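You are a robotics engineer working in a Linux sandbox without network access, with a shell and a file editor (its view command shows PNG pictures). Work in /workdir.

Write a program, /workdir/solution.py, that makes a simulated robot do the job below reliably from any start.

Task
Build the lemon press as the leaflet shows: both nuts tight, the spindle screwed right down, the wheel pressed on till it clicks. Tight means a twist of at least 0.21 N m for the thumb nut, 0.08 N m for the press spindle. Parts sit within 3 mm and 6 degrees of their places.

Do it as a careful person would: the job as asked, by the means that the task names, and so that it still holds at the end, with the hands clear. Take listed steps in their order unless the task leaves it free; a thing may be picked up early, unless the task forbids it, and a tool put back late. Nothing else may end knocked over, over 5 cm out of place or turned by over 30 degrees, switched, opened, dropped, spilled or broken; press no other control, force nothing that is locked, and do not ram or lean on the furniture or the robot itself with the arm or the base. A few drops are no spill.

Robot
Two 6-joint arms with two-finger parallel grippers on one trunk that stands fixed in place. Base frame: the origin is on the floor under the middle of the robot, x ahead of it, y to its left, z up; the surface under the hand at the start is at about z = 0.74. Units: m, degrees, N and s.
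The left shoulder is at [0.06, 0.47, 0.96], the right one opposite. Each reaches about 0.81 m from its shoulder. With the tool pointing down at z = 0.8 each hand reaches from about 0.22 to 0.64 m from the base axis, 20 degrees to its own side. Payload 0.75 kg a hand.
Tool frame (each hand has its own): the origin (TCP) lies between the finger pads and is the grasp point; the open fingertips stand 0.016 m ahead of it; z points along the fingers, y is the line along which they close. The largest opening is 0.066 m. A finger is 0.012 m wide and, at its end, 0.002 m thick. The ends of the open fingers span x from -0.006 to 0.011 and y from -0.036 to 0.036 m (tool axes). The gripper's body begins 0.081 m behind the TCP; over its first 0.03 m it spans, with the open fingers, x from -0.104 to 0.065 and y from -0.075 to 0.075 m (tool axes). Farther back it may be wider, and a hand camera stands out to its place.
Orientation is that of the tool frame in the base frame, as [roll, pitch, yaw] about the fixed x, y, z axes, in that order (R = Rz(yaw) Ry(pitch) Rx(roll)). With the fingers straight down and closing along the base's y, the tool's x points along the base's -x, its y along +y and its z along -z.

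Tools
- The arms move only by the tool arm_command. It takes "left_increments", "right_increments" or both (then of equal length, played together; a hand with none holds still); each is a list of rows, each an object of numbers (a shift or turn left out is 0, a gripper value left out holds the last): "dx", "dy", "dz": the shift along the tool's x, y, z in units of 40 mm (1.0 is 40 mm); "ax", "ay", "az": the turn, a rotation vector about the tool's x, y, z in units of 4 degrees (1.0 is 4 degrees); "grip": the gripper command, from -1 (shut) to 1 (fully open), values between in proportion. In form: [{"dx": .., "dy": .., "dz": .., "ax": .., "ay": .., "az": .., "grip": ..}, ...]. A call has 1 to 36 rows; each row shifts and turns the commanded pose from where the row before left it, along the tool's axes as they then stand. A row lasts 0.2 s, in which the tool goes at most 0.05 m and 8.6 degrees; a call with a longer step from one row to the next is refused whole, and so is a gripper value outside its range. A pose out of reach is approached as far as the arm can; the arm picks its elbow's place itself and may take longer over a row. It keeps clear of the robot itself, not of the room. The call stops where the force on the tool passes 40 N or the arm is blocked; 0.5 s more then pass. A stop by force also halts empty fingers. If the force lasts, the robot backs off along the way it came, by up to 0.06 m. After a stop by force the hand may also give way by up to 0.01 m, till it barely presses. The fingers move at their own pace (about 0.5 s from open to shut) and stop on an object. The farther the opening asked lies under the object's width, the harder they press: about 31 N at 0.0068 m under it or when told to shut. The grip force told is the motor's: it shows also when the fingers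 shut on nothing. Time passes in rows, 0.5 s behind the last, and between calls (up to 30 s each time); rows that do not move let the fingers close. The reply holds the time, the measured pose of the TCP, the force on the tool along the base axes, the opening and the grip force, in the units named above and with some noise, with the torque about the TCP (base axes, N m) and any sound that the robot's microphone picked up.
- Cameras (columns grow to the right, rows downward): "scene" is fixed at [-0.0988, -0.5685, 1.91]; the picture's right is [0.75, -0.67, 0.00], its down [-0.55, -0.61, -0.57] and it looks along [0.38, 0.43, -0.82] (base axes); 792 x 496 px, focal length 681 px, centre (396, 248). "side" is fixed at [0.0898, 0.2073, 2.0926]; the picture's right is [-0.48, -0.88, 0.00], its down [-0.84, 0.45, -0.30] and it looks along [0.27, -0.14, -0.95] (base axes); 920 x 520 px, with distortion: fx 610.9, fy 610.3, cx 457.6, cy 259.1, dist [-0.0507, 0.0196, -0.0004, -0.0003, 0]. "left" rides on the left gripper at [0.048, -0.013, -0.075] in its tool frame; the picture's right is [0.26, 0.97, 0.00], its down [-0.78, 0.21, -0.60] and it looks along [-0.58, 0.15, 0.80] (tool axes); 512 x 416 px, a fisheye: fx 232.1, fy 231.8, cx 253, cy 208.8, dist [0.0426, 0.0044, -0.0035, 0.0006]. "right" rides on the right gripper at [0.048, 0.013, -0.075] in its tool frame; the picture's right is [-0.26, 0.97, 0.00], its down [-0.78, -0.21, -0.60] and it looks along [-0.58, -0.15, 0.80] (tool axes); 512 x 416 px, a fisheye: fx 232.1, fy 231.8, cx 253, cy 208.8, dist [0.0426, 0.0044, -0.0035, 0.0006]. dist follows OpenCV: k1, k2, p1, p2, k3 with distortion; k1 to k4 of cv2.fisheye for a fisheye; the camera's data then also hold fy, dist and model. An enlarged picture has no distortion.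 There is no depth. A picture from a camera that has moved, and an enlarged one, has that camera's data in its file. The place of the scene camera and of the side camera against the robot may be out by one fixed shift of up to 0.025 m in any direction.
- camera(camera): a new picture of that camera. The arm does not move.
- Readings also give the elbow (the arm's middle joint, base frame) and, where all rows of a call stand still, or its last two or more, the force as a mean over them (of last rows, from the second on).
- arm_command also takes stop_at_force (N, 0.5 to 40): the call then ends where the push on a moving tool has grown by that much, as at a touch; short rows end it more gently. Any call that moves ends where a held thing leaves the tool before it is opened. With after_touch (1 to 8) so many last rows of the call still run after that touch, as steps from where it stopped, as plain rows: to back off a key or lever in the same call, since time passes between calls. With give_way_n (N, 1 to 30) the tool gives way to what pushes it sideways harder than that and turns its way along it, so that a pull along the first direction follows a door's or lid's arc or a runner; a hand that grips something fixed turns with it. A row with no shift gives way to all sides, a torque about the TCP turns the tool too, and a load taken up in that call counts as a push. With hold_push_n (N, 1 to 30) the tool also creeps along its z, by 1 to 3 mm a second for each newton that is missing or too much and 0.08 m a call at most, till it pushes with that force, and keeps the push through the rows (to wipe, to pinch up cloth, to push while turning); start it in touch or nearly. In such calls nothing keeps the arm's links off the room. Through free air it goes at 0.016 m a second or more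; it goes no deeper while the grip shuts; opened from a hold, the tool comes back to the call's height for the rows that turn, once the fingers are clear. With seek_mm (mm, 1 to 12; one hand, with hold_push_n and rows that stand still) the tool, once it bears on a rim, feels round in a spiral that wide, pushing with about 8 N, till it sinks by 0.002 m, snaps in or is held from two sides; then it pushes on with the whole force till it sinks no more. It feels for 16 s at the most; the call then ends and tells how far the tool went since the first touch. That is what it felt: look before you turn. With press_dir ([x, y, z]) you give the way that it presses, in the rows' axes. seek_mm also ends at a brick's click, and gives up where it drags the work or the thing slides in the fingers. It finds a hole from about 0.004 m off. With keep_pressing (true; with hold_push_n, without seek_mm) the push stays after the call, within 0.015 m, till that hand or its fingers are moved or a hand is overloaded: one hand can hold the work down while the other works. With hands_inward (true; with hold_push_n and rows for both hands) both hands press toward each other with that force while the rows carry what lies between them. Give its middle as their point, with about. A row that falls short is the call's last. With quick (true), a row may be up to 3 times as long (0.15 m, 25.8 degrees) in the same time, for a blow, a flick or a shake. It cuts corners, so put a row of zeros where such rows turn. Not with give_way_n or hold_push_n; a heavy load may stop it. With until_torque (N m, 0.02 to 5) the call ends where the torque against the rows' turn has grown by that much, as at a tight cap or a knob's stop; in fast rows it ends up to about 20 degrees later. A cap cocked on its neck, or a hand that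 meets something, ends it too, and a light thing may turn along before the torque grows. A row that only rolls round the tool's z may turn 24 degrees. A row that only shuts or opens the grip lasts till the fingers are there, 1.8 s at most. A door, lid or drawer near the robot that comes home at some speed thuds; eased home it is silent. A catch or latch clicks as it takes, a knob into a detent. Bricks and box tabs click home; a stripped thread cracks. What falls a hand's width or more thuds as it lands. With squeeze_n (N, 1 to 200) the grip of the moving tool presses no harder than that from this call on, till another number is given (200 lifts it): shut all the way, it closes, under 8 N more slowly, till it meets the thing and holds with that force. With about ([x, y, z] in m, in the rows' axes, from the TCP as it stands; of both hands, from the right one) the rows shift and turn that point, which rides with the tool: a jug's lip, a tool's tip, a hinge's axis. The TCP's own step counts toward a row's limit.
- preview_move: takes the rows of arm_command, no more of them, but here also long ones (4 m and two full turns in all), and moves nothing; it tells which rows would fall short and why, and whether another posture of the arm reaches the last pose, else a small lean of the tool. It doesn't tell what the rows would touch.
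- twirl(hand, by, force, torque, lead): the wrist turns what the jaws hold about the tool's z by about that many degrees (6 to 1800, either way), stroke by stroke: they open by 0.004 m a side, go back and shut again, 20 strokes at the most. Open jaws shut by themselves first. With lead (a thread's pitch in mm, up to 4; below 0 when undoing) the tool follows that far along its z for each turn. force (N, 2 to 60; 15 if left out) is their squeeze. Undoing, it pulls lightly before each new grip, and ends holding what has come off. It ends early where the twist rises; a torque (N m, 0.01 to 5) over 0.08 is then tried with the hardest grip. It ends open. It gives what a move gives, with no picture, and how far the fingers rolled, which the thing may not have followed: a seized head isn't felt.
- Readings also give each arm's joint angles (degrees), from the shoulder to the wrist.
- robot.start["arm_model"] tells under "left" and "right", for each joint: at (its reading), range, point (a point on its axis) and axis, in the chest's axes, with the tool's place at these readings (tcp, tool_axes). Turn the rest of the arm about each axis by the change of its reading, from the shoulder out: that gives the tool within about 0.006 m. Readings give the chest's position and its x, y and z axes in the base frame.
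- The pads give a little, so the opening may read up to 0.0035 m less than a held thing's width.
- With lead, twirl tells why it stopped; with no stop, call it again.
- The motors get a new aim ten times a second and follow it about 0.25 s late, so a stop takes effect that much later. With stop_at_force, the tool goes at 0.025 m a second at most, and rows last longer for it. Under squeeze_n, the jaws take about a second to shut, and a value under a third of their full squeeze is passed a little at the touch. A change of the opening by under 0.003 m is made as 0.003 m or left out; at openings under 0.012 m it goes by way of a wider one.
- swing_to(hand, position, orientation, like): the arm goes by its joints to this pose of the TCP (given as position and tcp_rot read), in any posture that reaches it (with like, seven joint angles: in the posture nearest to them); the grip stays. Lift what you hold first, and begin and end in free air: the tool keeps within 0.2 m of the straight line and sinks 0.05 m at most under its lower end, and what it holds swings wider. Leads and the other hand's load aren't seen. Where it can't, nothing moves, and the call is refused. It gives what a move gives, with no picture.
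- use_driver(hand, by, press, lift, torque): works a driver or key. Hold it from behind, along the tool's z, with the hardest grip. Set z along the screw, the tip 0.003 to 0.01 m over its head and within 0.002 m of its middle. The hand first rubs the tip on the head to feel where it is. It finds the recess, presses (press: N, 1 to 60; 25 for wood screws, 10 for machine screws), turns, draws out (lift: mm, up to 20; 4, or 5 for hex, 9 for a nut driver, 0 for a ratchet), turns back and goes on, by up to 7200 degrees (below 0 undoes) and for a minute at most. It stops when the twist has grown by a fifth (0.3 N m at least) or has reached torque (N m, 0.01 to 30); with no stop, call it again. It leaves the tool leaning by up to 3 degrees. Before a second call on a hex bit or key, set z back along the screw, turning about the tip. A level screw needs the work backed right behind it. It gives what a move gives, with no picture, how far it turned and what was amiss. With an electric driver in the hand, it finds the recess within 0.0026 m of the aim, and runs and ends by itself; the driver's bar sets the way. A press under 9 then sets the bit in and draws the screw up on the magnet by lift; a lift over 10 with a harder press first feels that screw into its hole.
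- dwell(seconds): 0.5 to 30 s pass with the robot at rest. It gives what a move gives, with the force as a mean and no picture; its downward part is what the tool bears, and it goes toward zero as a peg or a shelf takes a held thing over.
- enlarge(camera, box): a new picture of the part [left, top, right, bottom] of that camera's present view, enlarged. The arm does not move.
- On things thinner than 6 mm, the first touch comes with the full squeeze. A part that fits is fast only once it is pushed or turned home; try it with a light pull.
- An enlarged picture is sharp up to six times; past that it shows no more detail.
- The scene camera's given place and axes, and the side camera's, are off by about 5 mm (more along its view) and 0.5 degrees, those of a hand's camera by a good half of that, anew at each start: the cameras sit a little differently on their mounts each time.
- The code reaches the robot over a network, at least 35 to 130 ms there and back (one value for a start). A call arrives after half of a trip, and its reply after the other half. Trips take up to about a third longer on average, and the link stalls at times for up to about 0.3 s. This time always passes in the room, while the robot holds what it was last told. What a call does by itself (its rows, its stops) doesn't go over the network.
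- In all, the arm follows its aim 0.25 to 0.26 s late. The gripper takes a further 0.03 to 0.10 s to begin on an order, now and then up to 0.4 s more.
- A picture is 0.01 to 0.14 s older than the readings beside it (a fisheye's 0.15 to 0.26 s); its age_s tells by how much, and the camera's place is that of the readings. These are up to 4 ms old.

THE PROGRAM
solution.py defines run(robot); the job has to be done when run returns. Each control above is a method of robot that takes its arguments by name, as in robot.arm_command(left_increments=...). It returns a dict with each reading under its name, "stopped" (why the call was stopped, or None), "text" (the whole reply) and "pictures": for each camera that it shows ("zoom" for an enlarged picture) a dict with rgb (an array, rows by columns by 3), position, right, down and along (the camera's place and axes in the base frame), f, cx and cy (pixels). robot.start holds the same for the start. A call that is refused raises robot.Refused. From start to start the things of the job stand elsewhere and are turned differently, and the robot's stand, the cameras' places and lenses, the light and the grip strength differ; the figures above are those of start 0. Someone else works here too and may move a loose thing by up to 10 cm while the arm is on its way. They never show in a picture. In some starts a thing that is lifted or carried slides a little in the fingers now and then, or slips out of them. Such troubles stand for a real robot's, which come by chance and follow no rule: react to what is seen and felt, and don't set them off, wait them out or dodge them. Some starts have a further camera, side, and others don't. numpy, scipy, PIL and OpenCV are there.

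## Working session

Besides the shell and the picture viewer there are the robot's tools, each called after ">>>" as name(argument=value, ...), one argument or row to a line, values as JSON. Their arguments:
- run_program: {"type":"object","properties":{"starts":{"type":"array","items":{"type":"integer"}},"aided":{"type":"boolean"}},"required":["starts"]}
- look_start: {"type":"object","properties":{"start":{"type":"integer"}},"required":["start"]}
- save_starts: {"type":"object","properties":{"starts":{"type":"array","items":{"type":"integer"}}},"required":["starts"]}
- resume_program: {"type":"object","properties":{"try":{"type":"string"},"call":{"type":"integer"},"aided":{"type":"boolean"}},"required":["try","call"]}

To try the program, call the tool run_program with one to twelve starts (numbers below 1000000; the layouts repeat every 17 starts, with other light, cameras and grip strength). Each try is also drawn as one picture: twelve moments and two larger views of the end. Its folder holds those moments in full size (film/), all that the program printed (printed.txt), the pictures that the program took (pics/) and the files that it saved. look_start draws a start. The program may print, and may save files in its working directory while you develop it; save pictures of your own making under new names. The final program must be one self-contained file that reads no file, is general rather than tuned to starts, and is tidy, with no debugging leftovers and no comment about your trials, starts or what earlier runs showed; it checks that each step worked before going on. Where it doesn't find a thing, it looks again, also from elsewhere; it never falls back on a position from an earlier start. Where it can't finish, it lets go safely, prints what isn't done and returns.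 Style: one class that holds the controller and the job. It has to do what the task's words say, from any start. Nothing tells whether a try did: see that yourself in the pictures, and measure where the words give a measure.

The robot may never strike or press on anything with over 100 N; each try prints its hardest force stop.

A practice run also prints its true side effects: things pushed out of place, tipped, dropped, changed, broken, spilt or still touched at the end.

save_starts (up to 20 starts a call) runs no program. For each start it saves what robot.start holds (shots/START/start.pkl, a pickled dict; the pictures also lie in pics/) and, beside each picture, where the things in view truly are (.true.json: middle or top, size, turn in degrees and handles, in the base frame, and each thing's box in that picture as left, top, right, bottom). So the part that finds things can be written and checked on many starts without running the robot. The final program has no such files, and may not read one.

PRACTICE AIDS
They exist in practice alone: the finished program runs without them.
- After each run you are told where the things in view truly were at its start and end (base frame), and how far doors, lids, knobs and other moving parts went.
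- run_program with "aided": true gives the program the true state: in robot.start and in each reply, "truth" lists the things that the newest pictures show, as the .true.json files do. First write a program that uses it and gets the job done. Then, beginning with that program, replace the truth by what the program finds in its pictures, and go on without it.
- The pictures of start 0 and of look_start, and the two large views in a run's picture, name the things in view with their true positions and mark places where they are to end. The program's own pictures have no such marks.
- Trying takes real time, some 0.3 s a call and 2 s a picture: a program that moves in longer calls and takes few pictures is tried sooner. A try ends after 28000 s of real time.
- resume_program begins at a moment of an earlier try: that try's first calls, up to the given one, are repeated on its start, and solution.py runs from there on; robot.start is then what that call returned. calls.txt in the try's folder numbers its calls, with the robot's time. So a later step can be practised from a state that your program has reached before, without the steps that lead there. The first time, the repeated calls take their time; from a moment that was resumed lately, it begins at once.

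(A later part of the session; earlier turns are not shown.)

```bash
cd /workdir && cat src/40_vision.py src/45_find.py src/50_motion.py
```

```text
    # ------------------------------------------------------------------------------------------------- vision

    @staticmethod
    def given_pose(picture):
        pose = shift(*np.multiply(picture["position"], 1000))
        pose[:3, :3] = Rotation.from_matrix(np.c_[picture["right"], picture["down"], picture["along"]]).as_matrix()
        return pose

    def make_view(self, picture, camera):
        image = cv2.GaussianBlur(picture["rgb"].astype(np.float32), (0, 0), 0.7)
        return Record(picture=picture, camera=camera, image=image, slopes={}, colours={}, stances=self.latest.stances)

    def revisit(self, moment):
        """Poses the arms, in the belief, as they stood at a view or a reply."""
        for arm, (joints, opening) in zip(self.arms.values(), moment.stances):
            self.set_joints(arm, joints)
            for sign, finger in zip((-1, 1), arm.fingers):
                finger.pose = shift(y=sign * opening / 2)

    @staticmethod
    def project(picture, points):
        """Pixels for points given in the camera's axes."""
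        flat = points[..., :2]
        if picture.get("model") == "fisheye":
            angle = np.arctan2(length(flat), points[..., 2])
            flat = unit(flat) * (angle * np.polyval([*picture["dist"][::-1], 1], angle ** 2))[..., None]
        else:
            flat = flat / np.maximum(points[..., 2:], 1e-6)
        return flat * [picture["f"], picture.get("fy", picture["f"])] + [picture["cx"], picture["cy"]]

    @staticmethod
    def in_frame(picture, pixels):
        height, width = picture["rgb"].shape[:2]
        inside = np.all((pixels > 4) & (pixels < [width - 5, height - 5]), axis=-1)
        if picture.get("model") == "fisheye":
            inside &= length(pixels - [picture["cx"], picture["cy"]]) < 0.49 * width
        return inside

    @staticmethod
    def blocked(planes, points, eye, margin):
        """Which points cannot be seen from the eye, for solids that are grown by the margin."""
        normals, size = planes[..., :3].reshape(-1, 3).T, (len(points), *planes.shape[:2])
        room = (margin - planes[..., 3].ravel() - points @ normals).reshape(size)
        rate = ((eye - points) @ normals).reshape(size)
        cross = room / np.where(rate == 0, 1e-9, rate)
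        return np.any(np.where(rate < 0, cross, 0).max(axis=2) < np.where(rate >= 0, cross, 1).min(axis=2), axis=1)

    def screens(self, camera, body):
        """The shapes that may stand between a camera and a body, as (shape, pose, margin)."""
        eye, middle = self.where(camera)[:3, 3], place_points(self.where(body), body.shape.middle)
        found = []
        for other in self.bodies:
            if other.shape is None or other is body or (other.kind == "palm" and other.parent is camera.parent):
                continue
            pose = self.where(other)
            centre = place_points(pose, other.shape.middle)
            share = np.clip((centre - eye) @ (middle - eye) / length(middle - eye) ** 2, 0, 1)
            if length(eye + share * (middle - eye) - centre) < other.shape.radius + share * body.shape.radius:
                found.append((other.shape, pose, 1.0 if other.kind in ("finger", "palm") else -0.3))
        return found

    def visible(self, view, shape, pose, points, screens):
        """Which points of a shape show in the view, with the shape at a pose in the camera's axes."""
        seen = self.in_frame(view.picture, self.project(view.picture, place_points(pose, points)))
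        camera = self.where(view.camera)
        for other, other_pose, margin in [(shape, camera @ pose, -0.35)] + screens:
            to_other = invert(other_pose) @ camera
            seen[seen] = ~self.blocked(other.planes, place_points(to_other @ pose, points[seen]), to_other[:3, 3], margin)
        return seen

    def edges(self, view, shape, pose, screens):
        """The points and tangents of the shape's edges and outlines that show in the view."""
        eye = invert(pose)[:3, 3]
        points, tangents = [shape.points], [shape.tangents]
        toward = eye[:2] - shape.cylinders[:, :2]
        spread = np.arccos(np.minimum(shape.cylinders[:, 3] / length(toward), 1))
        for sign in (-1, 1):
            angle = np.arctan2(toward[:, 1], toward[:, 0]) + sign * spread
            points.append(shape.cylinders[:, :3] + shape.cylinders[:, 3:] * np.c_[np.cos(angle), np.sin(angle), 0 * angle])
            tangents.append(np.tile(UP, (len(angle), 1)))
        points, tangents = np.vstack(points), np.vstack(tangents)
        keep = length(np.cross(unit(points - eye), tangents)) > 0.15
        keep[keep] = self.visible(view, shape, pose, points[keep], screens)
        return points[keep], tangents[keep]

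    def pixel_flow(self, view, pose, points):
        """The points' pixels, and how these move for a unit of each twist of the shape."""
        pixels = self.project(view.picture, place_points(pose, points))
        moved = [self.project(view.picture, place_points(pose @ pose_of(step), points)) for step in 0.01 * np.eye(6)]
        return pixels, (np.stack(moved, axis=2) - pixels[..., None]) / 0.01

    def pixel_normals(self, view, pose, points, tangents):
        along = unit(self.project(view.picture, place_points(pose, points + 0.02 * tangents))
                     - self.project(view.picture, place_points(pose, points)))
        return along[:, ::-1] * [-1, 1]

    @staticmethod
    def slopes(view, blur):
        """The strength of the picture's edges across eight directions, less what all directions share."""
        if blur not in view.slopes:
            image = np.log(cv2.GaussianBlur(view.image, (0, 0), 0.6 * blur) + 25)
            across, down = cv2.Sobel(image, -1, 1, 0) / 8, cv2.Sobel(image, -1, 0, 1) / 8
            maps = np.stack([length(across * float(np.cos(a)) + down * float(np.sin(a))) for a in np.arange(8) * np.pi / 8])
            maps = maps / (maps.max(axis=0) + 0.06 / blur)
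            view.slopes[blur] = maps - maps.mean(axis=0)
        return view.slopes[blur]

    def search_edges(self, view, pose, points, tangents, root):
        """Searches the likely poses (pose + root @ offset) on ever finer grids for the best overlap of edges."""
        pick = np.linspace(0, len(points) - 1, min(len(points), 160)).astype(int)
        points, tangents = points[pick], tangents[pick]
        height, width = view.image.shape[:2]
        offset, reach = np.zeros(6), None
        while True:
            here = pose @ pose_of(root @ offset)
            pixels, flow = self.pixel_flow(view, here, points)
            normals = self.pixel_normals(view, here, points, tangents)
            if reach is None:
                _, spread, axes = np.linalg.svd((flow @ root).reshape(-1, 6) / np.sqrt(len(points)), full_matrices=False)
                reach = 3 * spread
            if reach.max() < 4:
                return offset
            step = next(s for s in (2, 3, 4, 6, 8, 12, 16, 24, 32, 64) if np.prod(2 * (reach // s) + 1) < 30000 or s == 64)
            ticks = [np.arange(-(r // step), r // step + 1) * step / max(s, 1e-9) for r, s in zip(reach, spread)]
            trials = np.stack(np.meshgrid(*ticks), axis=-1).reshape(-1, 6) @ axes
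            moved = (trials @ (flow @ root).reshape(-1, 6).T + pixels.ravel() + 0.5).astype(np.int32)
            direction = np.round(np.arctan2(normals[:, 1], normals[:, 0]) * 8 / np.pi).astype(int) % 8
            score = self.slopes(view, step)[direction, moved[:, 1::2].clip(0, height - 1), moved[:, ::2].clip(0, width - 1)]
            offset = offset + trials[np.argmax(score.mean(axis=1) - 0.004 * np.sum((offset + trials) ** 2, axis=1))]
            reach = np.minimum(reach, 1.5 * step if step > 2 else 0)

    @staticmethod
    def match_edges(view, pixels, normals, spread):
        """For each point, the distance along its normal to the likeliest edge, and that edge's strength."""
        reach = int(2 * spread) + 2
        ticks = np.arange(-reach - 1, reach + 2)
        profile = 0
        for aside in (-1.5, 0, 1.5):
            at = (pixels + aside * normals[:, ::-1] * [1, -1])[:, None] + ticks[:, None] * normals[:, None]
            profile += cv2.remap(view.image, at.astype(np.float32), None, cv2.INTER_LINEAR, borderMode=cv2.BORDER_REPLICATE)
        slope = length((profile[:, 2:] - profile[:, :-2]) / (profile.mean(axis=1, keepdims=True) + 75)) / 2
        before, here, after = slope[:, :-2], slope[:, 1:-1], slope[:, 2:]
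        score = ((here >= before) & (here > after)) * np.minimum(here, 0.2) * np.exp(-0.5 * (ticks[2:-2] / spread) ** 2)
        rows, best = np.arange(len(pixels)), score.argmax(axis=1)
        before, here, after = before[rows, best], here[rows, best], after[rows, best]
        fraction = np.clip(0.5 * (before - after) / np.minimum(before - 2 * here + after, -1e-9), -0.5, 0.5)
        return ticks[2:-2][best] + fraction, np.clip((here - 0.012) / 0.04, 0, 1) * (score[rows, best] > 0)

    def fit(self, view, body):
        """Fits a body's edges to a view, within what the belief allows; None if too little of it shows."""
        start = invert(self.where(view.camera)) @ self.where(body)
        screens = self.screens(view.camera, body)
        points, tangents = self.edges(view, body.shape, start, screens)
        if len(points) < 15:
            return None
        matrix = self.relative_sensitivity(body, view.camera)
        matrix[5] *= body.kind not in ROUND
        floor = np.square(np.r_[[0.12] * 3, [0.15 / body.shape.radius / RADIAN] * 3])
        root = np.linalg.cholesky(matrix @ self.covariance @ matrix.T + np.diag(floor))
        offset = self.search_edges(view, start, points, tangents, root)
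        for spread in (3.0, 2.0, 1.5, 1.2):
            pose = start @ pose_of(root @ offset)
            if spread > 1.8:
                points, tangents = self.edges(view, body.shape, pose, screens)
                if len(points) < 15:
                    return None
            pixels, flow = self.pixel_flow(view, pose, points)
            normals = self.pixel_normals(view, pose, points, tangents)
            distance, strength = self.match_edges(view, pixels, normals, spread)
            flow = np.einsum("ni,nij->nj", normals, flow)
            noise = np.hypot(0.35, 0.25 * length(flow[:, :3]))
            flow, step = flow @ root, np.zeros(6)
            for tolerance in np.geomspace(spread, 0.5 * spread, 4):
                miss = (distance - flow @ step) / np.maximum(tolerance, 1.5 * noise)
                weight = strength / (1 + miss ** 2) ** 2 / noise ** 2 * min(0.4, 60 / len(points))
                information = flow.T @ (flow * weight[:, None]) + np.eye(6)
                step = np.linalg.solve(information, flow.T @ (weight * distance) - offset)
            offset = offset + step
        agreeing = (np.abs(distance - flow @ step) < 2 * noise) & (strength > 0.1)
        return Record(pose=start @ pose_of(root @ offset), offset=offset, information=information,
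                      gain=np.linalg.solve(root, matrix @ self.covariance).T, share=agreeing.mean(), count=len(points))

    def observe(self, view, body):
        """Updates the belief from a body's edges in a view. Gives the share of them that it saw, or 0 for too few."""
        for _ in range(3):
            fit = self.fit(view, body)
            if fit is None or fit.share < 0.4 or length(fit.offset) > 7:
                return 0.0
            before = self.where(view.camera), self.where(body)
            self.correct(fit.gain @ fit.offset)
            if np.abs(twist_between(invert(before[0]) @ before[1], fit.pose)).max() < 4:
                break
        self.covariance -= fit.gain @ (np.eye(6) - np.linalg.inv(fit.information)) @ fit.gain.T
        return fit.share

    # ------------------------------------------------------------------------------------------------ finding

    def colours(self, view):
        """For each colour, how likely each pixel has it. Dark pixels, those of the robot, tell nothing."""
        if not view.colours:
            image = np.log(view.image + 8)
            features = np.dstack([image[..., 0] - image[..., 1], image[..., 2] - image[..., 1], image[..., 1]])
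            arm = view.camera.parent
            lit = features[image[..., 1] > 4]
            if arm.table_colour is None:
                blueness = lit[:, 1] - np.abs(lit[:, 0] + 0.15)
                arm.table_colour = np.median(lit[blueness > np.percentile(blueness, 85)], axis=0)
            alike = lit[length((lit - arm.table_colour) / [0.06, 0.06, 0.8]) < 1]
            if len(alike) > 8000:
                arm.table_colour = np.median(alike, axis=0)
            features -= arm.table_colour
            match = {name: np.exp(-0.5 * np.sum(np.square((features - np.float32(mean)) / np.float32(spread)), axis=2))
                     for name, (mean, spread) in COLOURS.items()}
            view.colours = {name: value / (value + 0.06 + (name != "table") * match["table"]) for name, value in match.items()}
            view.colours["dark"] = np.clip((arm.table_colour[2] - 1.0 - image.max(axis=2)) / 0.25, 0, 1)
        return view.colours

    def members(self, body):
        """The body and all that it carries."""
        return [body] + [member for other in self.bodies if other.parent is body for member in self.members(other)]

    def skin_of(self, body, pose):
        """Points, normals and colours of the skin of a body and all that it carries, with the body at a pose."""
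        move = pose @ invert(self.where(body))
        parts = [(member.shape, move @ self.where(member)) for member in self.members(body)]
        return (np.vstack([place_points(at, shape.skin) for shape, at in parts]),
                np.vstack([shape.normals @ at[:3, :3].T for shape, at in parts]),
                np.concatenate([shape.colours for shape, _ in parts]))

    def template(self, body, resting):
        """Some points of a resting body and of the table around it, as (point, colour, weight)."""
        points, normals, colours = self.skin_of(body, resting)
        picks = np.flatnonzero(normals[:, 2] > -0.3)
        picks = picks[spread_out(points[picks] * [1, 1, 0.5], 70)]
        plan = np.zeros((160, 160), np.uint8)
        plan[tuple(np.round(points[:, :2].T / 2).astype(int) + 80)] = 1
        distance = cv2.distanceTransform(1 - cv2.morphologyEx(plan, cv2.MORPH_CLOSE, np.ones((3, 3))), cv2.DIST_L2, 5)
        halo = at_height(2.0 * (np.argwhere(np.abs(distance - 3.2) < 0.5) - 80), 0)
        halo = halo[spread_out(halo, 50)]
        return ([(points[k], colours[k], 0.6 / len(picks)) for k in picks]
                + [(point, "table", 0.4 / len(halo)) for point in halo])

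    def layer(self, view, colour, grid):
        """How well a colour fits what the view shows at each point of a grid."""
        colours = self.colours(view)
        pixels = self.project(view.picture, place_points(invert(self.where(view.camera)), grid)).astype(np.float32)
        return cv2.remap(np.maximum(colours[colour], 0.45 * colours["dark"]), pixels, None, cv2.INTER_LINEAR, borderValue=0.45)

    def candidates(self, view, body, restings):
        """The resting poses at which the body's colours fit a view best, as (score, pose, view)."""
        self.revisit(view)
        camera, cell, found = self.where(view.camera), 3.0, []
        height = camera[2, 3] - TABLE
        centre = camera[:2, 3] + 0.6 * height * camera[:2, 2]
        size, pad = 2 * int((60 + 0.7 * height) / cell) + 1, int((length(body.shape.corners).max() + 25) / cell)
        ticks = (np.arange(size + 2 * pad) - size // 2 - pad) * cell
        grid = np.stack(np.meshgrid(centre[0] + ticks, centre[1] + ticks, [TABLE], indexing="ij"), axis=-1)[:, :, 0]
        for resting, period in restings:
            points, colours, weights = zip(*self.template(body, resting))
            keys = [(colour, 5 * round(point[2] / 5)) for point, colour in zip(points, colours)]
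            layers = {(colour, z): self.layer(view, colour, np.float32(grid + z * UP)) for colour, z in set(keys)}
            for yaw in np.linspace(0, period, 4 * int(period * RADIAN * body.shape.radius / 28) or 1, endpoint=False):
                score = np.zeros((size, size), np.float32)
                cells = np.round(turned(np.array(points)[:, :2], yaw) / cell).astype(int) + pad
                for (i, j), key, weight in zip(cells, keys, weights):
                    score += weight * layers[key][i:i + size, j:j + size]
                for i, j in np.argwhere((score > 0.52) & (score == cv2.dilate(score, np.ones((9, 9))))):
                    found.append((score[i, j], on_table(*grid[i + pad, j + pad, :2], yaw) @ resting, view))
        return found

    def silhouette(self, view, bodies):
        """The pixels of a view that these bodies cover."""
        covered = np.zeros(view.image.shape[:2], np.uint8)
        for body in bodies:
            pose = invert(self.where(view.camera)) @ self.where(body)
            for corners in (place_points(pose, corners) for corners, _ in body.shape.solids):
                if unit(corners)[:, 2].min() > -0.2:
                    cv2.fillConvexPoly(covered, cv2.convexHull(np.int32(self.project(view.picture, corners) + 0.5)), 1)
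        return covered

    def resemblance(self, view, bodies):
        """How much of a body shows in a view, how far that has its colours, and how far its outline ends them."""
        to_camera, colours = invert(self.where(view.camera)), self.colours(view)
        outline = self.silhouette(view, bodies)
        shown, matching = [], []
        for member in bodies:
            shape, pose = member.shape, to_camera @ self.where(member)
            facing = np.sum(unit(invert(pose)[:3, 3] - shape.skin) * shape.normals, axis=1) > 0.25
            picks = np.flatnonzero(facing)[::max(1, facing.sum() // 150)]
            own = [screen for screen in self.screens(view.camera, member) if screen[2] < 0]
            pixels = self.project(view.picture, place_points(pose, shape.skin[picks]))
            column, row = np.int32(pixels + 0.5).clip(0, np.subtract(outline.shape[::-1], 1)).T
            lit = self.in_frame(view.picture, pixels) & (colours["dark"][row, column] < 0.5)
            seen = lit & self.visible(view, shape, pose, shape.skin[picks], own)
            shown += list(lit)
            matching += [colours[name][r, c] for name, r, c in zip(shape.colours[picks][seen], row[seen], column[seen])]
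        distance = cv2.distanceTransform(1 - outline, cv2.DIST_L2, 3)
        halo = (distance > 2) & (distance < 5) & (colours["dark"] < 0.5)
        if len(matching) < 10 or halo.sum() < 10:
            return 0.0, 0.0, 0.0
        return np.mean(shown), np.mean(matching), colours["table"][halo].mean()

    def remember(self):
        """A function that takes the belief back to what it is now."""
        covariance, errors = self.covariance.copy(), [(arm.joints, arm.errors.copy()) for arm in self.arms.values()]
        places = [(body.parent, body.pose) for body in self.bodies]

        def recall():
            self.covariance = covariance.copy()
            for arm, (joints, values) in zip(self.arms.values(), errors):
                arm.joints, arm.errors = joints, values.copy()
            for body, place in zip(self.bodies, places):
                body.parent, body.pose = place
        return recall

    def evidence(self, view, body):
        """Updates the belief from a view that may show the body. Positive if it does, negative if it should and does not."""
        self.revisit(view)
        distance = length(self.where(body)[:3, 3] - self.where(view.camera)[:3, 3])
        if distance > 450 + body.shape.radius or self.resemblance(view, self.members(body))[0] < 0.5:
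            return 0.0
        recall = self.remember()
        share = self.observe(view, body)
        shown, matching, outline = self.resemblance(view, self.members(body))
        score = min(share + matching + outline - 1.9, 4 * (matching - 0.5))
        if score <= 0 or not share:
            recall()
            score = -0.3
        return score * shown ** 2 * 350 / max(distance, 200)

    def find(self, body, views, restings):
        """Searches views for a body that rests on the table. True if it was found; the belief then holds it."""
        others = cKDTree(self.obstacles(body, *self.arms.values())[len(self.clutter):])
        guesses = []
        for guess in sorted((guess for view in views for guess in self.candidates(view, body, restings)), key=lambda guess: -guess[0]):
            if len(guesses) == 6 or (guesses and guess[0] < guesses[0][0] - 0.15):
                break
            if (all(length(place_points(guess[1] - other[1], body.shape.corners)).max() > 12 + 0.3 * body.shape.radius
                    for other in guesses)
                    and np.mean(others.query(place_points(guess[1], body.shape.skin[::9]))[0] < 8) < 0.25):
                guesses.append(guess)
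        recall = best = self.remember()
        best_score = 0.15
        for _, pose, first in guesses:
            self.revisit(first)
            self.put(body, first.camera, invert(self.where(first.camera)) @ pose, np.zeros(6))
            self.put(body, None, pose, FLAT * [6, 6, 0, 0, 0, 220 / body.shape.radius], kept=FLAT)
            score = self.evidence(first, body)
            if score > 0:
                score += sum(self.evidence(view, body) for view in views if view is not first)
            if score > best_score:
                best, best_score = self.remember(), score
            recall()
        best()
        self.revisit(self.latest)
        return best is not recall

    # ------------------------------------------------------------------------------------------------- motion

    @staticmethod
    def leads(arm, joints):
        """How far the aim has to lead each joint to overcome friction and weight: moving down, and moving up."""
        links = link_poses(arm.side, joints)
        lever = np.mean([length((links[k][:3, 3] - SHOULDER[arm.side])[:2]) for k in (3, 6)])
        elbow = (links[2][:2, 3] - SHOULDER[arm.side][:2]) @ links[0][:2, 0]
        down = [-0.08, -0.95 - 0.0018 * elbow - 0.0022 * lever, -0.6, -0.09, -0.16, -0.12]
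        return np.array([down, [0.08, -0.27, -0.05, 0.09, 0.16, 0.12]]) + arm.trim

    def aims_along(self, arm, path):
        """The aims that make the joints follow a path of joint readings, one for each row."""
        aims, aim, last = [], arm.aim, arm.joints
        for joints in path:
            moving = np.abs(joints - last) > 0.04
            arm.heading = np.where(moving, np.sign(joints - last), arm.heading)
            down, up = self.leads(arm, joints)
            lead = np.where(arm.heading > 0, up, down)
            if not aims and abs((last + lead - aim)[1]) > 0.8 and moving[1]:
                aims.append(np.where(moving, last + 0.85 * lead + 0.15 * (aim - last), aim))
            aim, last = np.where(moving, joints + lead, aim), np.where(moving, joints, last)
            aims.append(aim)
        return aims

    @staticmethod
    def rows_to(arm, aim):
        """The rows of arm_command that take the arm's aim to other joint angles."""
        for count in itertools.count(1):
            poses = [tool_pose(arm.side, joints) for joints in np.linspace(arm.aim, aim, count + 1)]
            steps = np.array([twist_between(*pair) for pair in zip(poses, poses[1:])])
            if length(steps[:, :3]).max() < 49 and length(steps[:, 3:]).max() < 8.5:
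                arm.aim = aim
                return [dict(zip(("dx", "dy", "dz", "ax", "ay", "az"), (step / [40, 40, 40, 4, 4, 4]).tolist()))
                        for step in steps]

    def play(self, moves, opening=None, **options):
        """Moves arms through their aims, given as (arm, aims), and raises Trouble if the robot stops the call."""
        rows = {arm.side: [row for aim in aims for row in self.rows_to(arm, aim)] for arm, aims in moves}
        count = max(map(len, rows.values()))
        for side_rows in rows.values():
            side_rows += [{"dx": 0.0}] * (count - len(side_rows))
            if opening is not None:
                side_rows[0] = dict(side_rows[0], grip=float(np.clip(2 * opening / WIDEST - 1, -1, 1)))
        for first in range(0, count, 36):
            reply = self.note(self.robot.arm_command(
                **{side + "_increments": side_rows[first:first + 36] for side, side_rows in rows.items()}, **options))
            if reply["stopped"]:
                raise self.Trouble(f"the arm was stopped: {reply['stopped']}")
        return reply

    def follow(self, arm, path, opening=None, rest=0, **options):
        aims = self.aims_along(arm, path)
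        return self.play([(arm, aims + aims[-1:] * rest)], opening, **options)

    def set_grip(self, arm, opening, **options):
        return self.play([(arm, [arm.aim])], opening, **options)

    @staticmethod
    def sweep(side, start, end, speed=38.0):
        """Joint angles for each row of a smooth move; the speed is the most millimetres in a row."""
        samples = [tool_pose(side, joints) for joints in np.linspace(start, end, 5)]
        steps = np.array([twist_between(*pair) for pair in zip(samples, samples[1:])])
        count = int(4 * max(length(steps[:, :3]).max() / speed, length(steps[:, 3:]).max() / 7.5)) + 2
        pace = np.minimum(np.minimum(np.arange(count) + 1, count - np.arange(count)), 2.0)
        return list(start + np.outer(np.cumsum(pace) / pace.sum(), end - start))

    def line(self, arm, start, end, speed):
        """Joint readings for each row of a straight move of the tool."""
        step = twist_between(start, end)
        count = int(max(length(step[:3]) / speed, length(step[3:]) / 4)) + 1
        path = [self.joints_for(arm, start @ pose_of(step * (k + 1) / count)) for k in range(count)]
        if any(joints is None for joints in path):
            raise self.Trouble("a pose is out of reach")
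        return path

    def learn_friction(self, arm, before):
        """After a free move: adapts the leads to how far the joints that moved have stayed behind their aims."""
        moved = arm.joints - before
        for joint in np.flatnonzero((np.abs(moved) > 0.25) & (np.sign(moved) == arm.heading)):
            way = int(moved[joint] > 0)
            miss = (arm.aim - arm.joints - self.leads(arm, arm.joints)[way])[joint]
            arm.trim[way, joint] += 0.25 * np.clip(miss, -0.4, 0.4)

    def settle(self, arm, goal, tolerance=0.6, spot=(0, 0, 0), tries=4):
        """Corrects the tool's pose until a spot in the tool's axes lies within the tolerance sideways."""
        target = self.line(arm, goal, goal, 1)[0]
        for _ in range(tries):
            miss = place_points(goal - self.where(arm), np.asarray(spot, float))
            if length(miss * [1, 1, 0.4]) < tolerance and length(twist_between(goal, self.where(arm))[3:]) < tolerance + 0.3:
                break
            error, before = target - arm.joints, arm.joints
            wanted = np.abs(error) > [0.03, 0.08, 0.05, 0.06, 0.06, 0.15]
            down, up = self.leads(arm, target)
            reversed_aim = target + np.where(error > 0, up, down)
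            onward = np.sign(error) == arm.heading
            aim = np.where(wanted, np.where(onward, arm.aim + error, reversed_aim), arm.aim)
            arm.heading = np.where(wanted, np.sign(error), arm.heading)
            self.play([(arm, [aim])])
            self.learn_friction(arm, before)

    def slide(self, arm, goal, speed=12.0, **options):
        """Moves the tool straight to a pose."""
        return self.follow(arm, self.line(arm, self.where(arm), goal, speed), **options)

    def renew_aim(self, arm):
        """In free air: tells the robot the arm's aim outright, after a call that has left it unknown."""
        if not arm.aim_known:
            pose = tool_pose(arm.side, arm.aim)
            self.note(self.robot.swing_to(hand=arm.side, position=(pose[:3, 3] / 1000).tolist(),
                                          orientation=Rotation.from_matrix(pose[:3, :3]).as_euler("xyz", True).tolist(),
                                          like=np.insert(arm.aim, 2, 0).tolist()))
            arm.aim_known = True
```

```bash
cd /workdir && cat src/55_plan.py src/60_handling.py
```

```text
    # ----------------------------------------------------------------------------------------------- planning

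    def map_clutter(self, views):
        """Finds the table's edges and the room that other things take: all that no view sees the table through."""
        grid = np.stack(np.meshgrid(np.arange(180, 820, 8.0), np.arange(-760, 700, 8.0), TABLE + np.arange(0, 300, 15.0),
                                    indexing="ij"), axis=-1).astype(np.float32)
        free, taken = np.zeros(grid.shape[:3], bool), np.zeros(grid.shape[:2], int)
        for view in views:
            self.revisit(view)
            colours = self.colours(view)
            pixels = self.project(view.picture, place_points(invert(self.where(view.camera)), grid))
            column, row = np.moveaxis(np.int32(pixels + 0.5).clip(0, np.subtract(colours["dark"].shape[::-1], 1)), -1, 0)
            inside = self.in_frame(view.picture, pixels)
            free |= inside & (cv2.erode(colours["table"], None) > 0.5)[row, column]
            known = self.silhouette(view, [body for body in self.bodies if body.shape and body.kind != "palm"])
            strange = cv2.dilate(np.maximum(np.maximum(colours["table"], colours["dark"]), known), np.ones((5, 5))) < 0.3
            taken += (inside & strange[row, column])[..., 0]
        self.revisit(self.latest)
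        bare = grid[cv2.morphologyEx(np.uint8(free[..., 0]), cv2.MORPH_OPEN, np.ones((3, 3))) > 0][:, 0]
        self.front, self.left_edge = np.percentile(bare[:, 0], 0.5) - 6, np.percentile(bare[:, 1], 99.8)
        on_top = (grid[..., 0, 0] > self.front + 12) & (grid[..., 0, 1] < self.left_edge - 12)
        apart = cKDTree(self.obstacles(*self.arms.values())[:, :2]).query(grid[..., 0, :2])[0] > 14
        columns = cv2.morphologyEx(np.uint8((taken > 0) & ~free[..., 0] & on_top & apart), cv2.MORPH_OPEN, np.ones((2, 2)))
        solid = np.logical_and.accumulate(~free, axis=2) & (cv2.dilate(columns, None) > 0)[..., None]
        self.clutter = np.vstack([PLATFORM, grid[solid & ~binary_erosion(solid)] + 7 * UP])

    def obstacles(self, *apart):
        """Points on everything but these bodies and arms and what they carry."""
        left_out = {id(member) for body in apart for member in self.members(body)}
        return np.vstack([self.clutter] + [place_points(self.where(body), body.shape.skin[body.shape.normals[:, 2] > -0.9])
                                           for body in self.bodies if body.shape and id(body) not in left_out])

    def room(self, arm, pose, opening, points, load=None, grazing=False):
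        """How far a hand at a pose, and a load in it, stay from the table and from the points; 30 at most.
        Fingers that are allowed to graze need only just clear the table."""
        parts = [(arm.palm, pose)] + [(finger, pose @ shift(y=sign * opening / 2)) for sign, finger in zip((-1, 1), arm.fingers)]
        least = 30.0
        for part, at in parts + ([(load, pose @ load.pose)] if load else []):
            shape = part.shape
            height = (shape.corners @ at[2, :3]).min() + at[2, 3] - TABLE
            least = min(least, 12 * (height - 1) if grazing and part.kind == "finger" else height)
            near = points[np.abs((points - at[:3, 3]) @ at[:3, 2] - shape.middle[2]) < shape.half[2] + least]
            near = place_points(invert(at), near)
            gaps = (np.abs(near - shape.middle) - shape.half).max(axis=1)
            least = min(least, gaps.min(initial=30) if part is load else -depth_in(shape.planes, near[gaps < least]).max(initial=-30))
        return least

    def effort(self, arm, poses):
        """How hard a hand finds it to take these poses: stretch, lean and twist. Infinite if it cannot."""
        joints = []
        for pose in poses:
            joints.append(self.joints_for(arm, pose))
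            if joints[-1] is None or np.any(joints[-1] < LOWEST_JOINTS) or np.any(joints[-1] > HIGHEST_JOINTS):
                return np.inf
        _, _, elbow, roll, pitch, twist = np.abs(joints).T
        return ((max(0, 55 - elbow.min()) / 22) ** 2 + (angle_between(poses[0][:3, 2], -UP) / 40) ** 2
                + (twist.max() / 170) ** 4 + (roll.max() / 90) ** 2 + max(0, 30 - pitch.min()) / 15)

    @staticmethod
    def pick_poses(pose, rise):
        """The tool's poses for taking a thing: standing off, coming in, grasping, lifting."""
        return [pose @ shift(z=-STAND_OFF), pose @ shift(z=-STAND_OFF / 2), pose, shift(z=rise) @ pose]

    @staticmethod
    def put_poses(pose, goal):
        """The tool's poses for putting a thing in: hovering, going down, letting go, backing off."""
        return [shift(z=goal.entry + HOVER) @ pose, shift(z=goal.entry / 2 + goal.drop) @ pose,
                shift(z=goal.drop) @ pose, shift(z=goal.drop) @ pose @ shift(z=-STAND_OFF)]

    def plan(self, body, start, goal, fresh=False):
        """The best arm, grasp and seat for taking a body from a pose, or from the hand that holds it, to a goal."""
        holder = next((arm for arm in self.arms.values() if arm.held is body and arm.side in goal.sides and not fresh), None)
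        if holder:
            choices = [(holder, Record(**dict(vars(holder.grasp), pose=invert(body.pose))))]
        else:
            choices = [(self.arms[side], grasp) for side in goal.sides for grasp in GRASPS[body.kind] if grasp.use in goal.uses]
        seats, known, options = goal.seat @ np.array(goal.alike), {}, []

        def cached(name, arm, pose, compute):
            key = name, arm.side, (pose[:3].round(2) + 0.0).tobytes()
            if key not in known:
                known[key] = compute()
            return known[key]

        for arm, grasp in choices:
            pick = start @ grasp.pose
            first = 0.0 if holder else self.effort(arm, self.pick_poses(pick, body.rise)) if pick[2, 2] < -0.55 else np.inf
            if first < np.inf:
                for seat, put in zip(seats, self.where(goal.parent) @ seats @ grasp.pose):
                    if put[2, 2] < -0.55:
                        second = cached("effort", arm, put, lambda: self.effort(arm, self.put_poses(put, goal)))
                        wrist = abs(self.twist_of(arm, put) - self.twist_of(arm, pick)) / 400
                        options.append(Record(cost=first + second + wrist + grasp.cost, arm=arm, grasp=grasp, seat=seat, pick=pick, put=put))
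        around = {side: self.obstacles(body, arm, *[self.other(arm)] * (fresh or self.other(arm).held is not body))
                  for side, arm in self.arms.items()}
        own, best = place_points(start, body.shape.skin), None
        for option in sorted((option for option in options if option.cost < np.inf), key=lambda option: option.cost):
            if best and option.cost > best.cost - 0.02:
                break
            arm, grasp, points = option.arm, option.grasp, around[option.arm.side]
            room = cached("put", arm, option.put, lambda: min(
                self.room(arm, pose, grasp.width + 2 * RELEASE, points, grazing=True) for pose in self.put_poses(option.put, goal)))
            if room > 1.2 and not holder:
                room = min(room, cached("pick", arm, option.pick, lambda: min(
                    [self.room(arm, pose, grasp.opening, points, grazing=True) for pose in self.pick_poses(option.pick, body.rise)]
                    + [30 * (self.room(arm, option.pick, grasp.opening, own) > 1.2)])))
            option.cost += max(0, 7 - room) / 6 + max(0, 18 - room) / 60
            if room > 1.2 and (best is None or option.cost < best.cost):
                best = option
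        return best

    @staticmethod
    def twist_of(arm, pose):
        """Roughly the wrist's angle for a pose of the tool."""
        outward = pose[:2, 3] - SHOULDER[arm.side][:2]
        return np.arctan2(outward[0] * pose[1, 1] - outward[1] * pose[0, 1], outward @ pose[:2, 1]) / RADIAN % 360 - 90

    def free_poses(self, body, sides, keep_clear):
        """Poses in which a body has room on the table, those first that are roomy and handy for these arms."""
        spots = np.array(list(itertools.product(np.arange(self.front, 640, 12), np.arange(-620, self.left_edge, 12))))
        others = cKDTree(np.vstack([self.obstacles(body, *self.arms.values())[:, :2], *keep_clear]))

        def spare(points):
            return np.minimum(others.query(points)[0], np.minimum(points[:, 0] - self.front, self.left_edge - points[:, 1]) + 8)

        room = spare(spots) - body.shape.half[:2].min()
        cost = np.maximum(0, 45 - room) + sum(np.abs(length(spots - SHOULDER[side][:2]) - 420).clip(70) for side in sides) / 3
        tried = []
        for spot in spots[np.argsort(cost)][room[np.argsort(cost)] > 9]:
            if len(tried) < 8 and all(length(spot - other) > 40 for other in tried):
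                poses = [on_table(*spot, yaw) @ shift(*-place_points(resting, body.shape.middle)[:2]) @ resting
                         for resting, period in RESTINGS[body.kind] for yaw in range(0, period or 1, 30)]
                poses = [pose for pose in poses if spare(place_points(pose, body.shape.skin[::5])[:, :2]).min() > 9]
                tried += [spot] * bool(poses)
                yield from poses

    def raised(self, arm, pose, height, pull):
        """Joint readings for the tool lifted to a height and drawn toward the shoulder, at least by the pull."""
        inward = unit((SHOULDER[arm.side] - pose[:3, 3]) * [1, 1, 0])
        for distance in np.arange(pull, 300, 10):
            joints = self.joints_for(arm, shift(*inward * distance + max(0, height - pose[2, 3]) * UP) @ pose)
            if joints is not None and joints[2] > LOWEST_JOINTS[2]:
                return joints
        return self.joints_for(arm, pose)

    def route(self, arm, goal, opening):
        """Joint readings, one for each row, that take the tool to a pose clear of everything."""
        start, end, points = self.where(arm), self.line(arm, goal, goal, 1)[0], self.obstacles(arm)
        slack = [self.room(arm, pose, opening, points, arm.held) - 3 for pose in (start, goal)]
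        routes = []
        for height, (slant, pull) in itertools.product(TABLE + np.array([0, 70, 110, 150, 190, 230, 280, 330]),
                                                       ((0, 0), (0, 70), (30, 30), (70, 70), (0, 160), (30, 160))):
            stops = [arm.joints] + [self.raised(arm, pose, height, draw) for pose, draw in
                                    ((start, slant), (start, pull), (goal, pull), (goal, slant))] + [end]
            routes.append([joints for pair in zip(stops, stops[1:]) if np.abs(pair[1] - pair[0]).max() > 0.3
                           for joints in self.sweep(arm.side, *pair)] or [end])
        for margin, path in itertools.product((22, 12, 5), sorted(routes, key=len)):
            for k in np.argsort(np.arange(len(path)) % 4, kind="stable"):
                pose = self.pose_for(arm, path[k])
                away = [length(pose[:3, 3] - at[:3, 3]) + angle_between(pose[:3, 0], at[:3, 0]) for at in (start, goal)]
                if self.room(arm, pose, opening, points, arm.held) < min(margin, *(slack + 0.1 * np.array(away))):
                    break
            else:
                return path
        raise self.Trouble("there is no clear way for the hand")

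    def travel(self, arm, goal, opening=None):
        """Takes the tool to a pose through free air."""
        self.renew_aim(arm)
        path = self.route(arm, goal, max(arm.opening, opening or 0))
        before = path[max(0, len(path) - 3)]
        self.follow(arm, path, opening, rest=1)
        self.learn_friction(arm, before)
        arm.parked = False

    def park(self, *arms):
        for arm in arms:
            if not arm.parked:
                self.travel(arm, leaning(arm.side, SHOULDER[arm.side] * [1, 0.8, 1] + [190, 0, 50]))
                arm.parked = True

    # ----------------------------------------------------------------------------------------------- handling

    def look(self, arm):
        return self.make_view(self.robot.camera(camera=arm.side)["pictures"][arm.side], arm.camera)

    def confirm(self, view, body, *spreads):
        """Looks for a body where it should be, allowing it ever more play. True if it shows there in its colours."""
        recall = self.remember()
        for spread in spreads or [np.zeros(6)]:
            self.loosen(body, spread)
            if self.observe(view, body) > 0.55 and self.resemblance(view, [body])[1] > 0.45:
                return True
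            recall()
        return False

    def root_of(self, body):
        return body if body.parent is None or body.parent.kind == "arm" else self.root_of(body.parent)

    def sight(self, view, body):
        """True if a resting body, or what it stands in, shows about where it should be."""
        root = self.root_of(body)
        if root.parent is not None:
            return self.confirm(view, body, SLIP, 4 * SLIP)
        nudge = FLAT * [1, 1, 0, 0, 0, 40 / root.shape.radius]
        found = self.confirm(view, root, 0.4 * nudge, 4 * nudge)
        return found if root is body else self.confirm(view, body)

    def watch_load(self, arm, marks=()):
        """Looks how the load sits in the fingers and where the marks are that it is to meet."""
        view = self.look(arm)
        if arm.opening < arm.grasp.width - 7 or not self.confirm(view, arm.held, SLIP, 3 * SLIP, 7 * SLIP):
            raise self.Trouble(f"the {arm.held.kind} is not in the fingers as it should be")
        if marks and not any([self.sight(view, marks[0])] + [self.confirm(view, mark) for mark in marks[1:]]):
            self.lost = self.root_of(marks[0])
            raise self.Trouble(f"the {marks[0].kind} is not where it was")

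    def close_in(self, arm, body, grasp):
        """Brings the open fingers round a body by sight and shuts them."""
        planned = self.where(body) @ grasp.pose
        self.travel(arm, planned @ shift(z=-STAND_OFF), grasp.opening)
        for distance in (STAND_OFF / 2, 0):
            if not self.sight(self.look(arm), body):
                self.lost = body
                raise self.Trouble(f"the {body.kind} is not where it was")
            goal = self.where(body) @ grasp.pose
            if np.abs(twist_between(planned, goal)).max() > 9:
                raise self.Trouble(f"the {body.kind} has been moved")
            if not distance:
                self.settle(arm, goal @ shift(z=-STAND_OFF / 2), 1.5)
            self.slide(arm, goal @ shift(z=-distance - 1), 7, rest=1)
        self.settle(arm, goal, 0.6 if grasp.use == "twirl" else 0.9)
        self.set_grip(arm, 0)
        if abs(arm.opening + 1.5 - grasp.width) > 4:
            self.let_go(arm, grasp.opening)
            raise self.Trouble(f"the fingers missed the {body.kind}")

    def pick(self, arm, body, grasp):
        """Takes a body from where it rests, or from the other hand."""
        giver = self.other(arm)
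        if giver.held is not body:
            self.park(giver)
        self.close_in(arm, body, grasp)
        along = twist_between(self.where(arm), self.where(body) @ grasp.pose) * [1, 0, 1, 0, 1, 0]
        self.put(body, arm, pose_of(along) @ invert(grasp.pose), [0.5, 0.25, 0.5, 1.5, 0.7, 0.7], kept=[1, 0, 1, 0, 1, 0])
        arm.held, arm.grasp = body, grasp
        if giver.held is body:
            self.let_go(giver, giver.grasp.opening + 10)
            self.park(giver)
        else:
            self.slide(arm, shift(z=body.rise) @ self.where(arm), 6, rest=1)
        self.watch_load(arm)

    def let_go(self, arm, opening):
        arm.held = None
        self.set_grip(arm, opening)
        self.slide(arm, self.where(arm) @ shift(z=-STAND_OFF), 9, rest=1)

    def other(self, arm):
        return self.arms["right" if arm.side == "left" else "left"]

    def lower(self, arm, pose, speed=4.0):
        """Goes down to a pose, pressing a little if need be, and tells how far above it the tool stays."""
        self.slide(arm, pose, speed)
        if self.where(arm)[2, 3] > pose[2, 3] + 2:
            self.play([(arm, [arm.aim + self.line(arm, pose, pose, 1)[0] - arm.joints])])
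        return self.where(arm)[2, 3] - pose[2, 3]

    def above(self, arm, goal, seat, height):
        """The tool's pose that holds its load at a height over its seat."""
        return self.where(goal.parent) @ shift(z=height) @ seat @ invert(arm.held.pose)

    def line_up(self, arm, goal, seat, aside=(0, 0)):
        """Brings the load's foot by sight to just over where it enters."""
        for _ in range(3):
            self.slide(arm, self.above(arm, goal, seat, goal.entry + 7), 6, rest=1)
            before = self.above(arm, goal, seat, 0)
            self.watch_load(arm, goal.marks)
            if np.abs(twist_between(before, self.above(arm, goal, seat, 0))).max() < 2.5:
                break
        foot = place_points(arm.held.pose @ invert(seat), (seat @ shift(*arm.held.shape.middle))[:3, 3] * [1, 1, 0]
                            + UP * place_points(seat, arm.held.shape.corners)[:, 2].min())
        self.settle(arm, shift(*aside) @ self.above(arm, goal, seat, goal.entry + 3), 0.5, foot)

    def put_in(self, arm, goal, seat):
        """Lowers the load into its seat, trying a little aside where it bears on a rim, and lets go."""
        body = arm.held
        for aside in PECKS:
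            self.line_up(arm, goal, seat, aside)
            depth = max(goal.entry - 7, goal.drop)
            short = self.lower(arm, shift(*aside) @ self.above(arm, goal, seat, depth))
            if short < 3 or goal.entry - goal.drop < 4:
                break
        else:
            raise self.Trouble(f"the {body.kind} does not go in")
        if self.lower(arm, self.above(arm, goal, seat, goal.drop - 1.5), 9) > 4.5:
            self.slide(arm, self.above(arm, goal, seat, goal.entry + HOVER), 9)
            raise self.Trouble(f"the {body.kind} sticks on its way in")
        self.release(arm, goal, seat)
        self.check_seat(arm, body, goal, seat)

    def release(self, arm, goal, seat):
        self.put(arm.held, goal.parent, seat, goal.play, kept=FLAT * (goal.parent is None))
        self.let_go(arm, arm.grasp.width + 2 * RELEASE)

    def check_seat(self, arm, body, goal, seat):
        """Raises Trouble unless the body shows in its seat."""
        view = self.look(arm)
        if goal.parent is None:
            if not self.sight(view, body):
                self.lost = body
                raise self.Trouble(f"the {body.kind} is not where it was put")
            return
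        for mark in goal.marks:
            self.confirm(view, mark)
        recall = self.remember()
        if not self.confirm(view, body, [0.7, 0.7, 2, 1.5, 1.5, 1], [3, 3, 6, 5, 5, 5]):
            self.lost = body
            raise self.Trouble(f"the {body.kind} is not where it was put")
        miss = twist_between(seat @ shift(*body.shape.middle), body.pose @ shift(*body.shape.middle))
        if length(miss[:3]) > 2.6 or length(miss[3:]) > 5:
            raise self.Trouble(f"the {body.kind} is not seated")
        recall()
        self.confirm(view, body)

    @staticmethod
    def goal_for(body, parent, seat, **details):
        """Where a body is to go. Entry is the height over the seat at which it meets its counterpart, drop the
        height at which it is let go, play how loosely it sits; the marks are looked at on the way in."""
        return Record(**{**dict(parent=parent, seat=seat, alike=ALIKE[body.kind], entry=0.0, drop=0.0, marks=[],
                                play=FLAT * [0.4, 0.4, 0, 0, 0, 0.5], sides=BOTH, uses=("carry", "twirl"),
                                finish=None), **details})

    def set_aside(self, body, goal, keep_clear=()):
        """Moves a body to a free spot on the table from where one grasp takes it to its goal, if it has one."""
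        holder = [arm.side for arm in self.arms.values() if arm.held is body]
        for sides in (goal.sides, BOTH, *([side] for side in BOTH)):
            for pose in self.free_poses(body, sides, keep_clear):
                stop = self.goal_for(body, None, pose, uses=("carry", "twirl", "shift"), sides=holder or BOTH)
                if self.plan(body, self.where(body), stop) and (goal.seat is None or self.plan(body, pose, goal, fresh=True)):
                    return self.carry(body, stop)
        raise self.Trouble(f"no hand can take the {body.kind} where it belongs")

    def fetch(self, body, goal):
        """Takes a body and holds it over its goal; gives the arm and the seat."""
        plan = self.plan(body, self.where(body), goal)
        if plan is None:
            self.set_aside(body, goal)
            plan = self.plan(body, self.where(body), goal)
        if plan and plan.arm.held is not body:
            self.pick(plan.arm, body, plan.grasp)
            plan = self.plan(body, self.where(body), goal)
        if plan is None:
            raise self.Trouble(f"the {body.kind} cannot be taken to its place from where it is")
        self.travel(plan.arm, self.above(plan.arm, goal, plan.seat, goal.entry + HOVER))
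        self.watch_load(plan.arm, goal.marks)
        return plan.arm, plan.seat

    def carry(self, body, goal):
        arm, seat = self.fetch(body, goal)
        (goal.finish or self.put_in)(arm, goal, seat)

    def persist(self, action, *arguments):
        """Tries an action until it works, and between tries sorts out what has gone wrong."""
        for tries_left in range(5, -1, -1):
            try:
                return action(*arguments)
            except self.Trouble:
                if not tries_left:
                    raise
            self.recover()

    def recover(self):
        """Frees a hand that has lost its load, and searches for what is missing."""
        for arm in self.arms.values():
            if arm.held and not self.confirm(self.look(arm), arm.held, SLIP, 3 * SLIP, 7 * SLIP) and arm.opening < arm.grasp.width - 2.5:
                self.lost, arm.held = arm.held, None
                self.put(self.lost, None, self.where(self.lost), np.zeros(6))
        if self.lost:
            self.search(self.lost)
            self.lost = None
```

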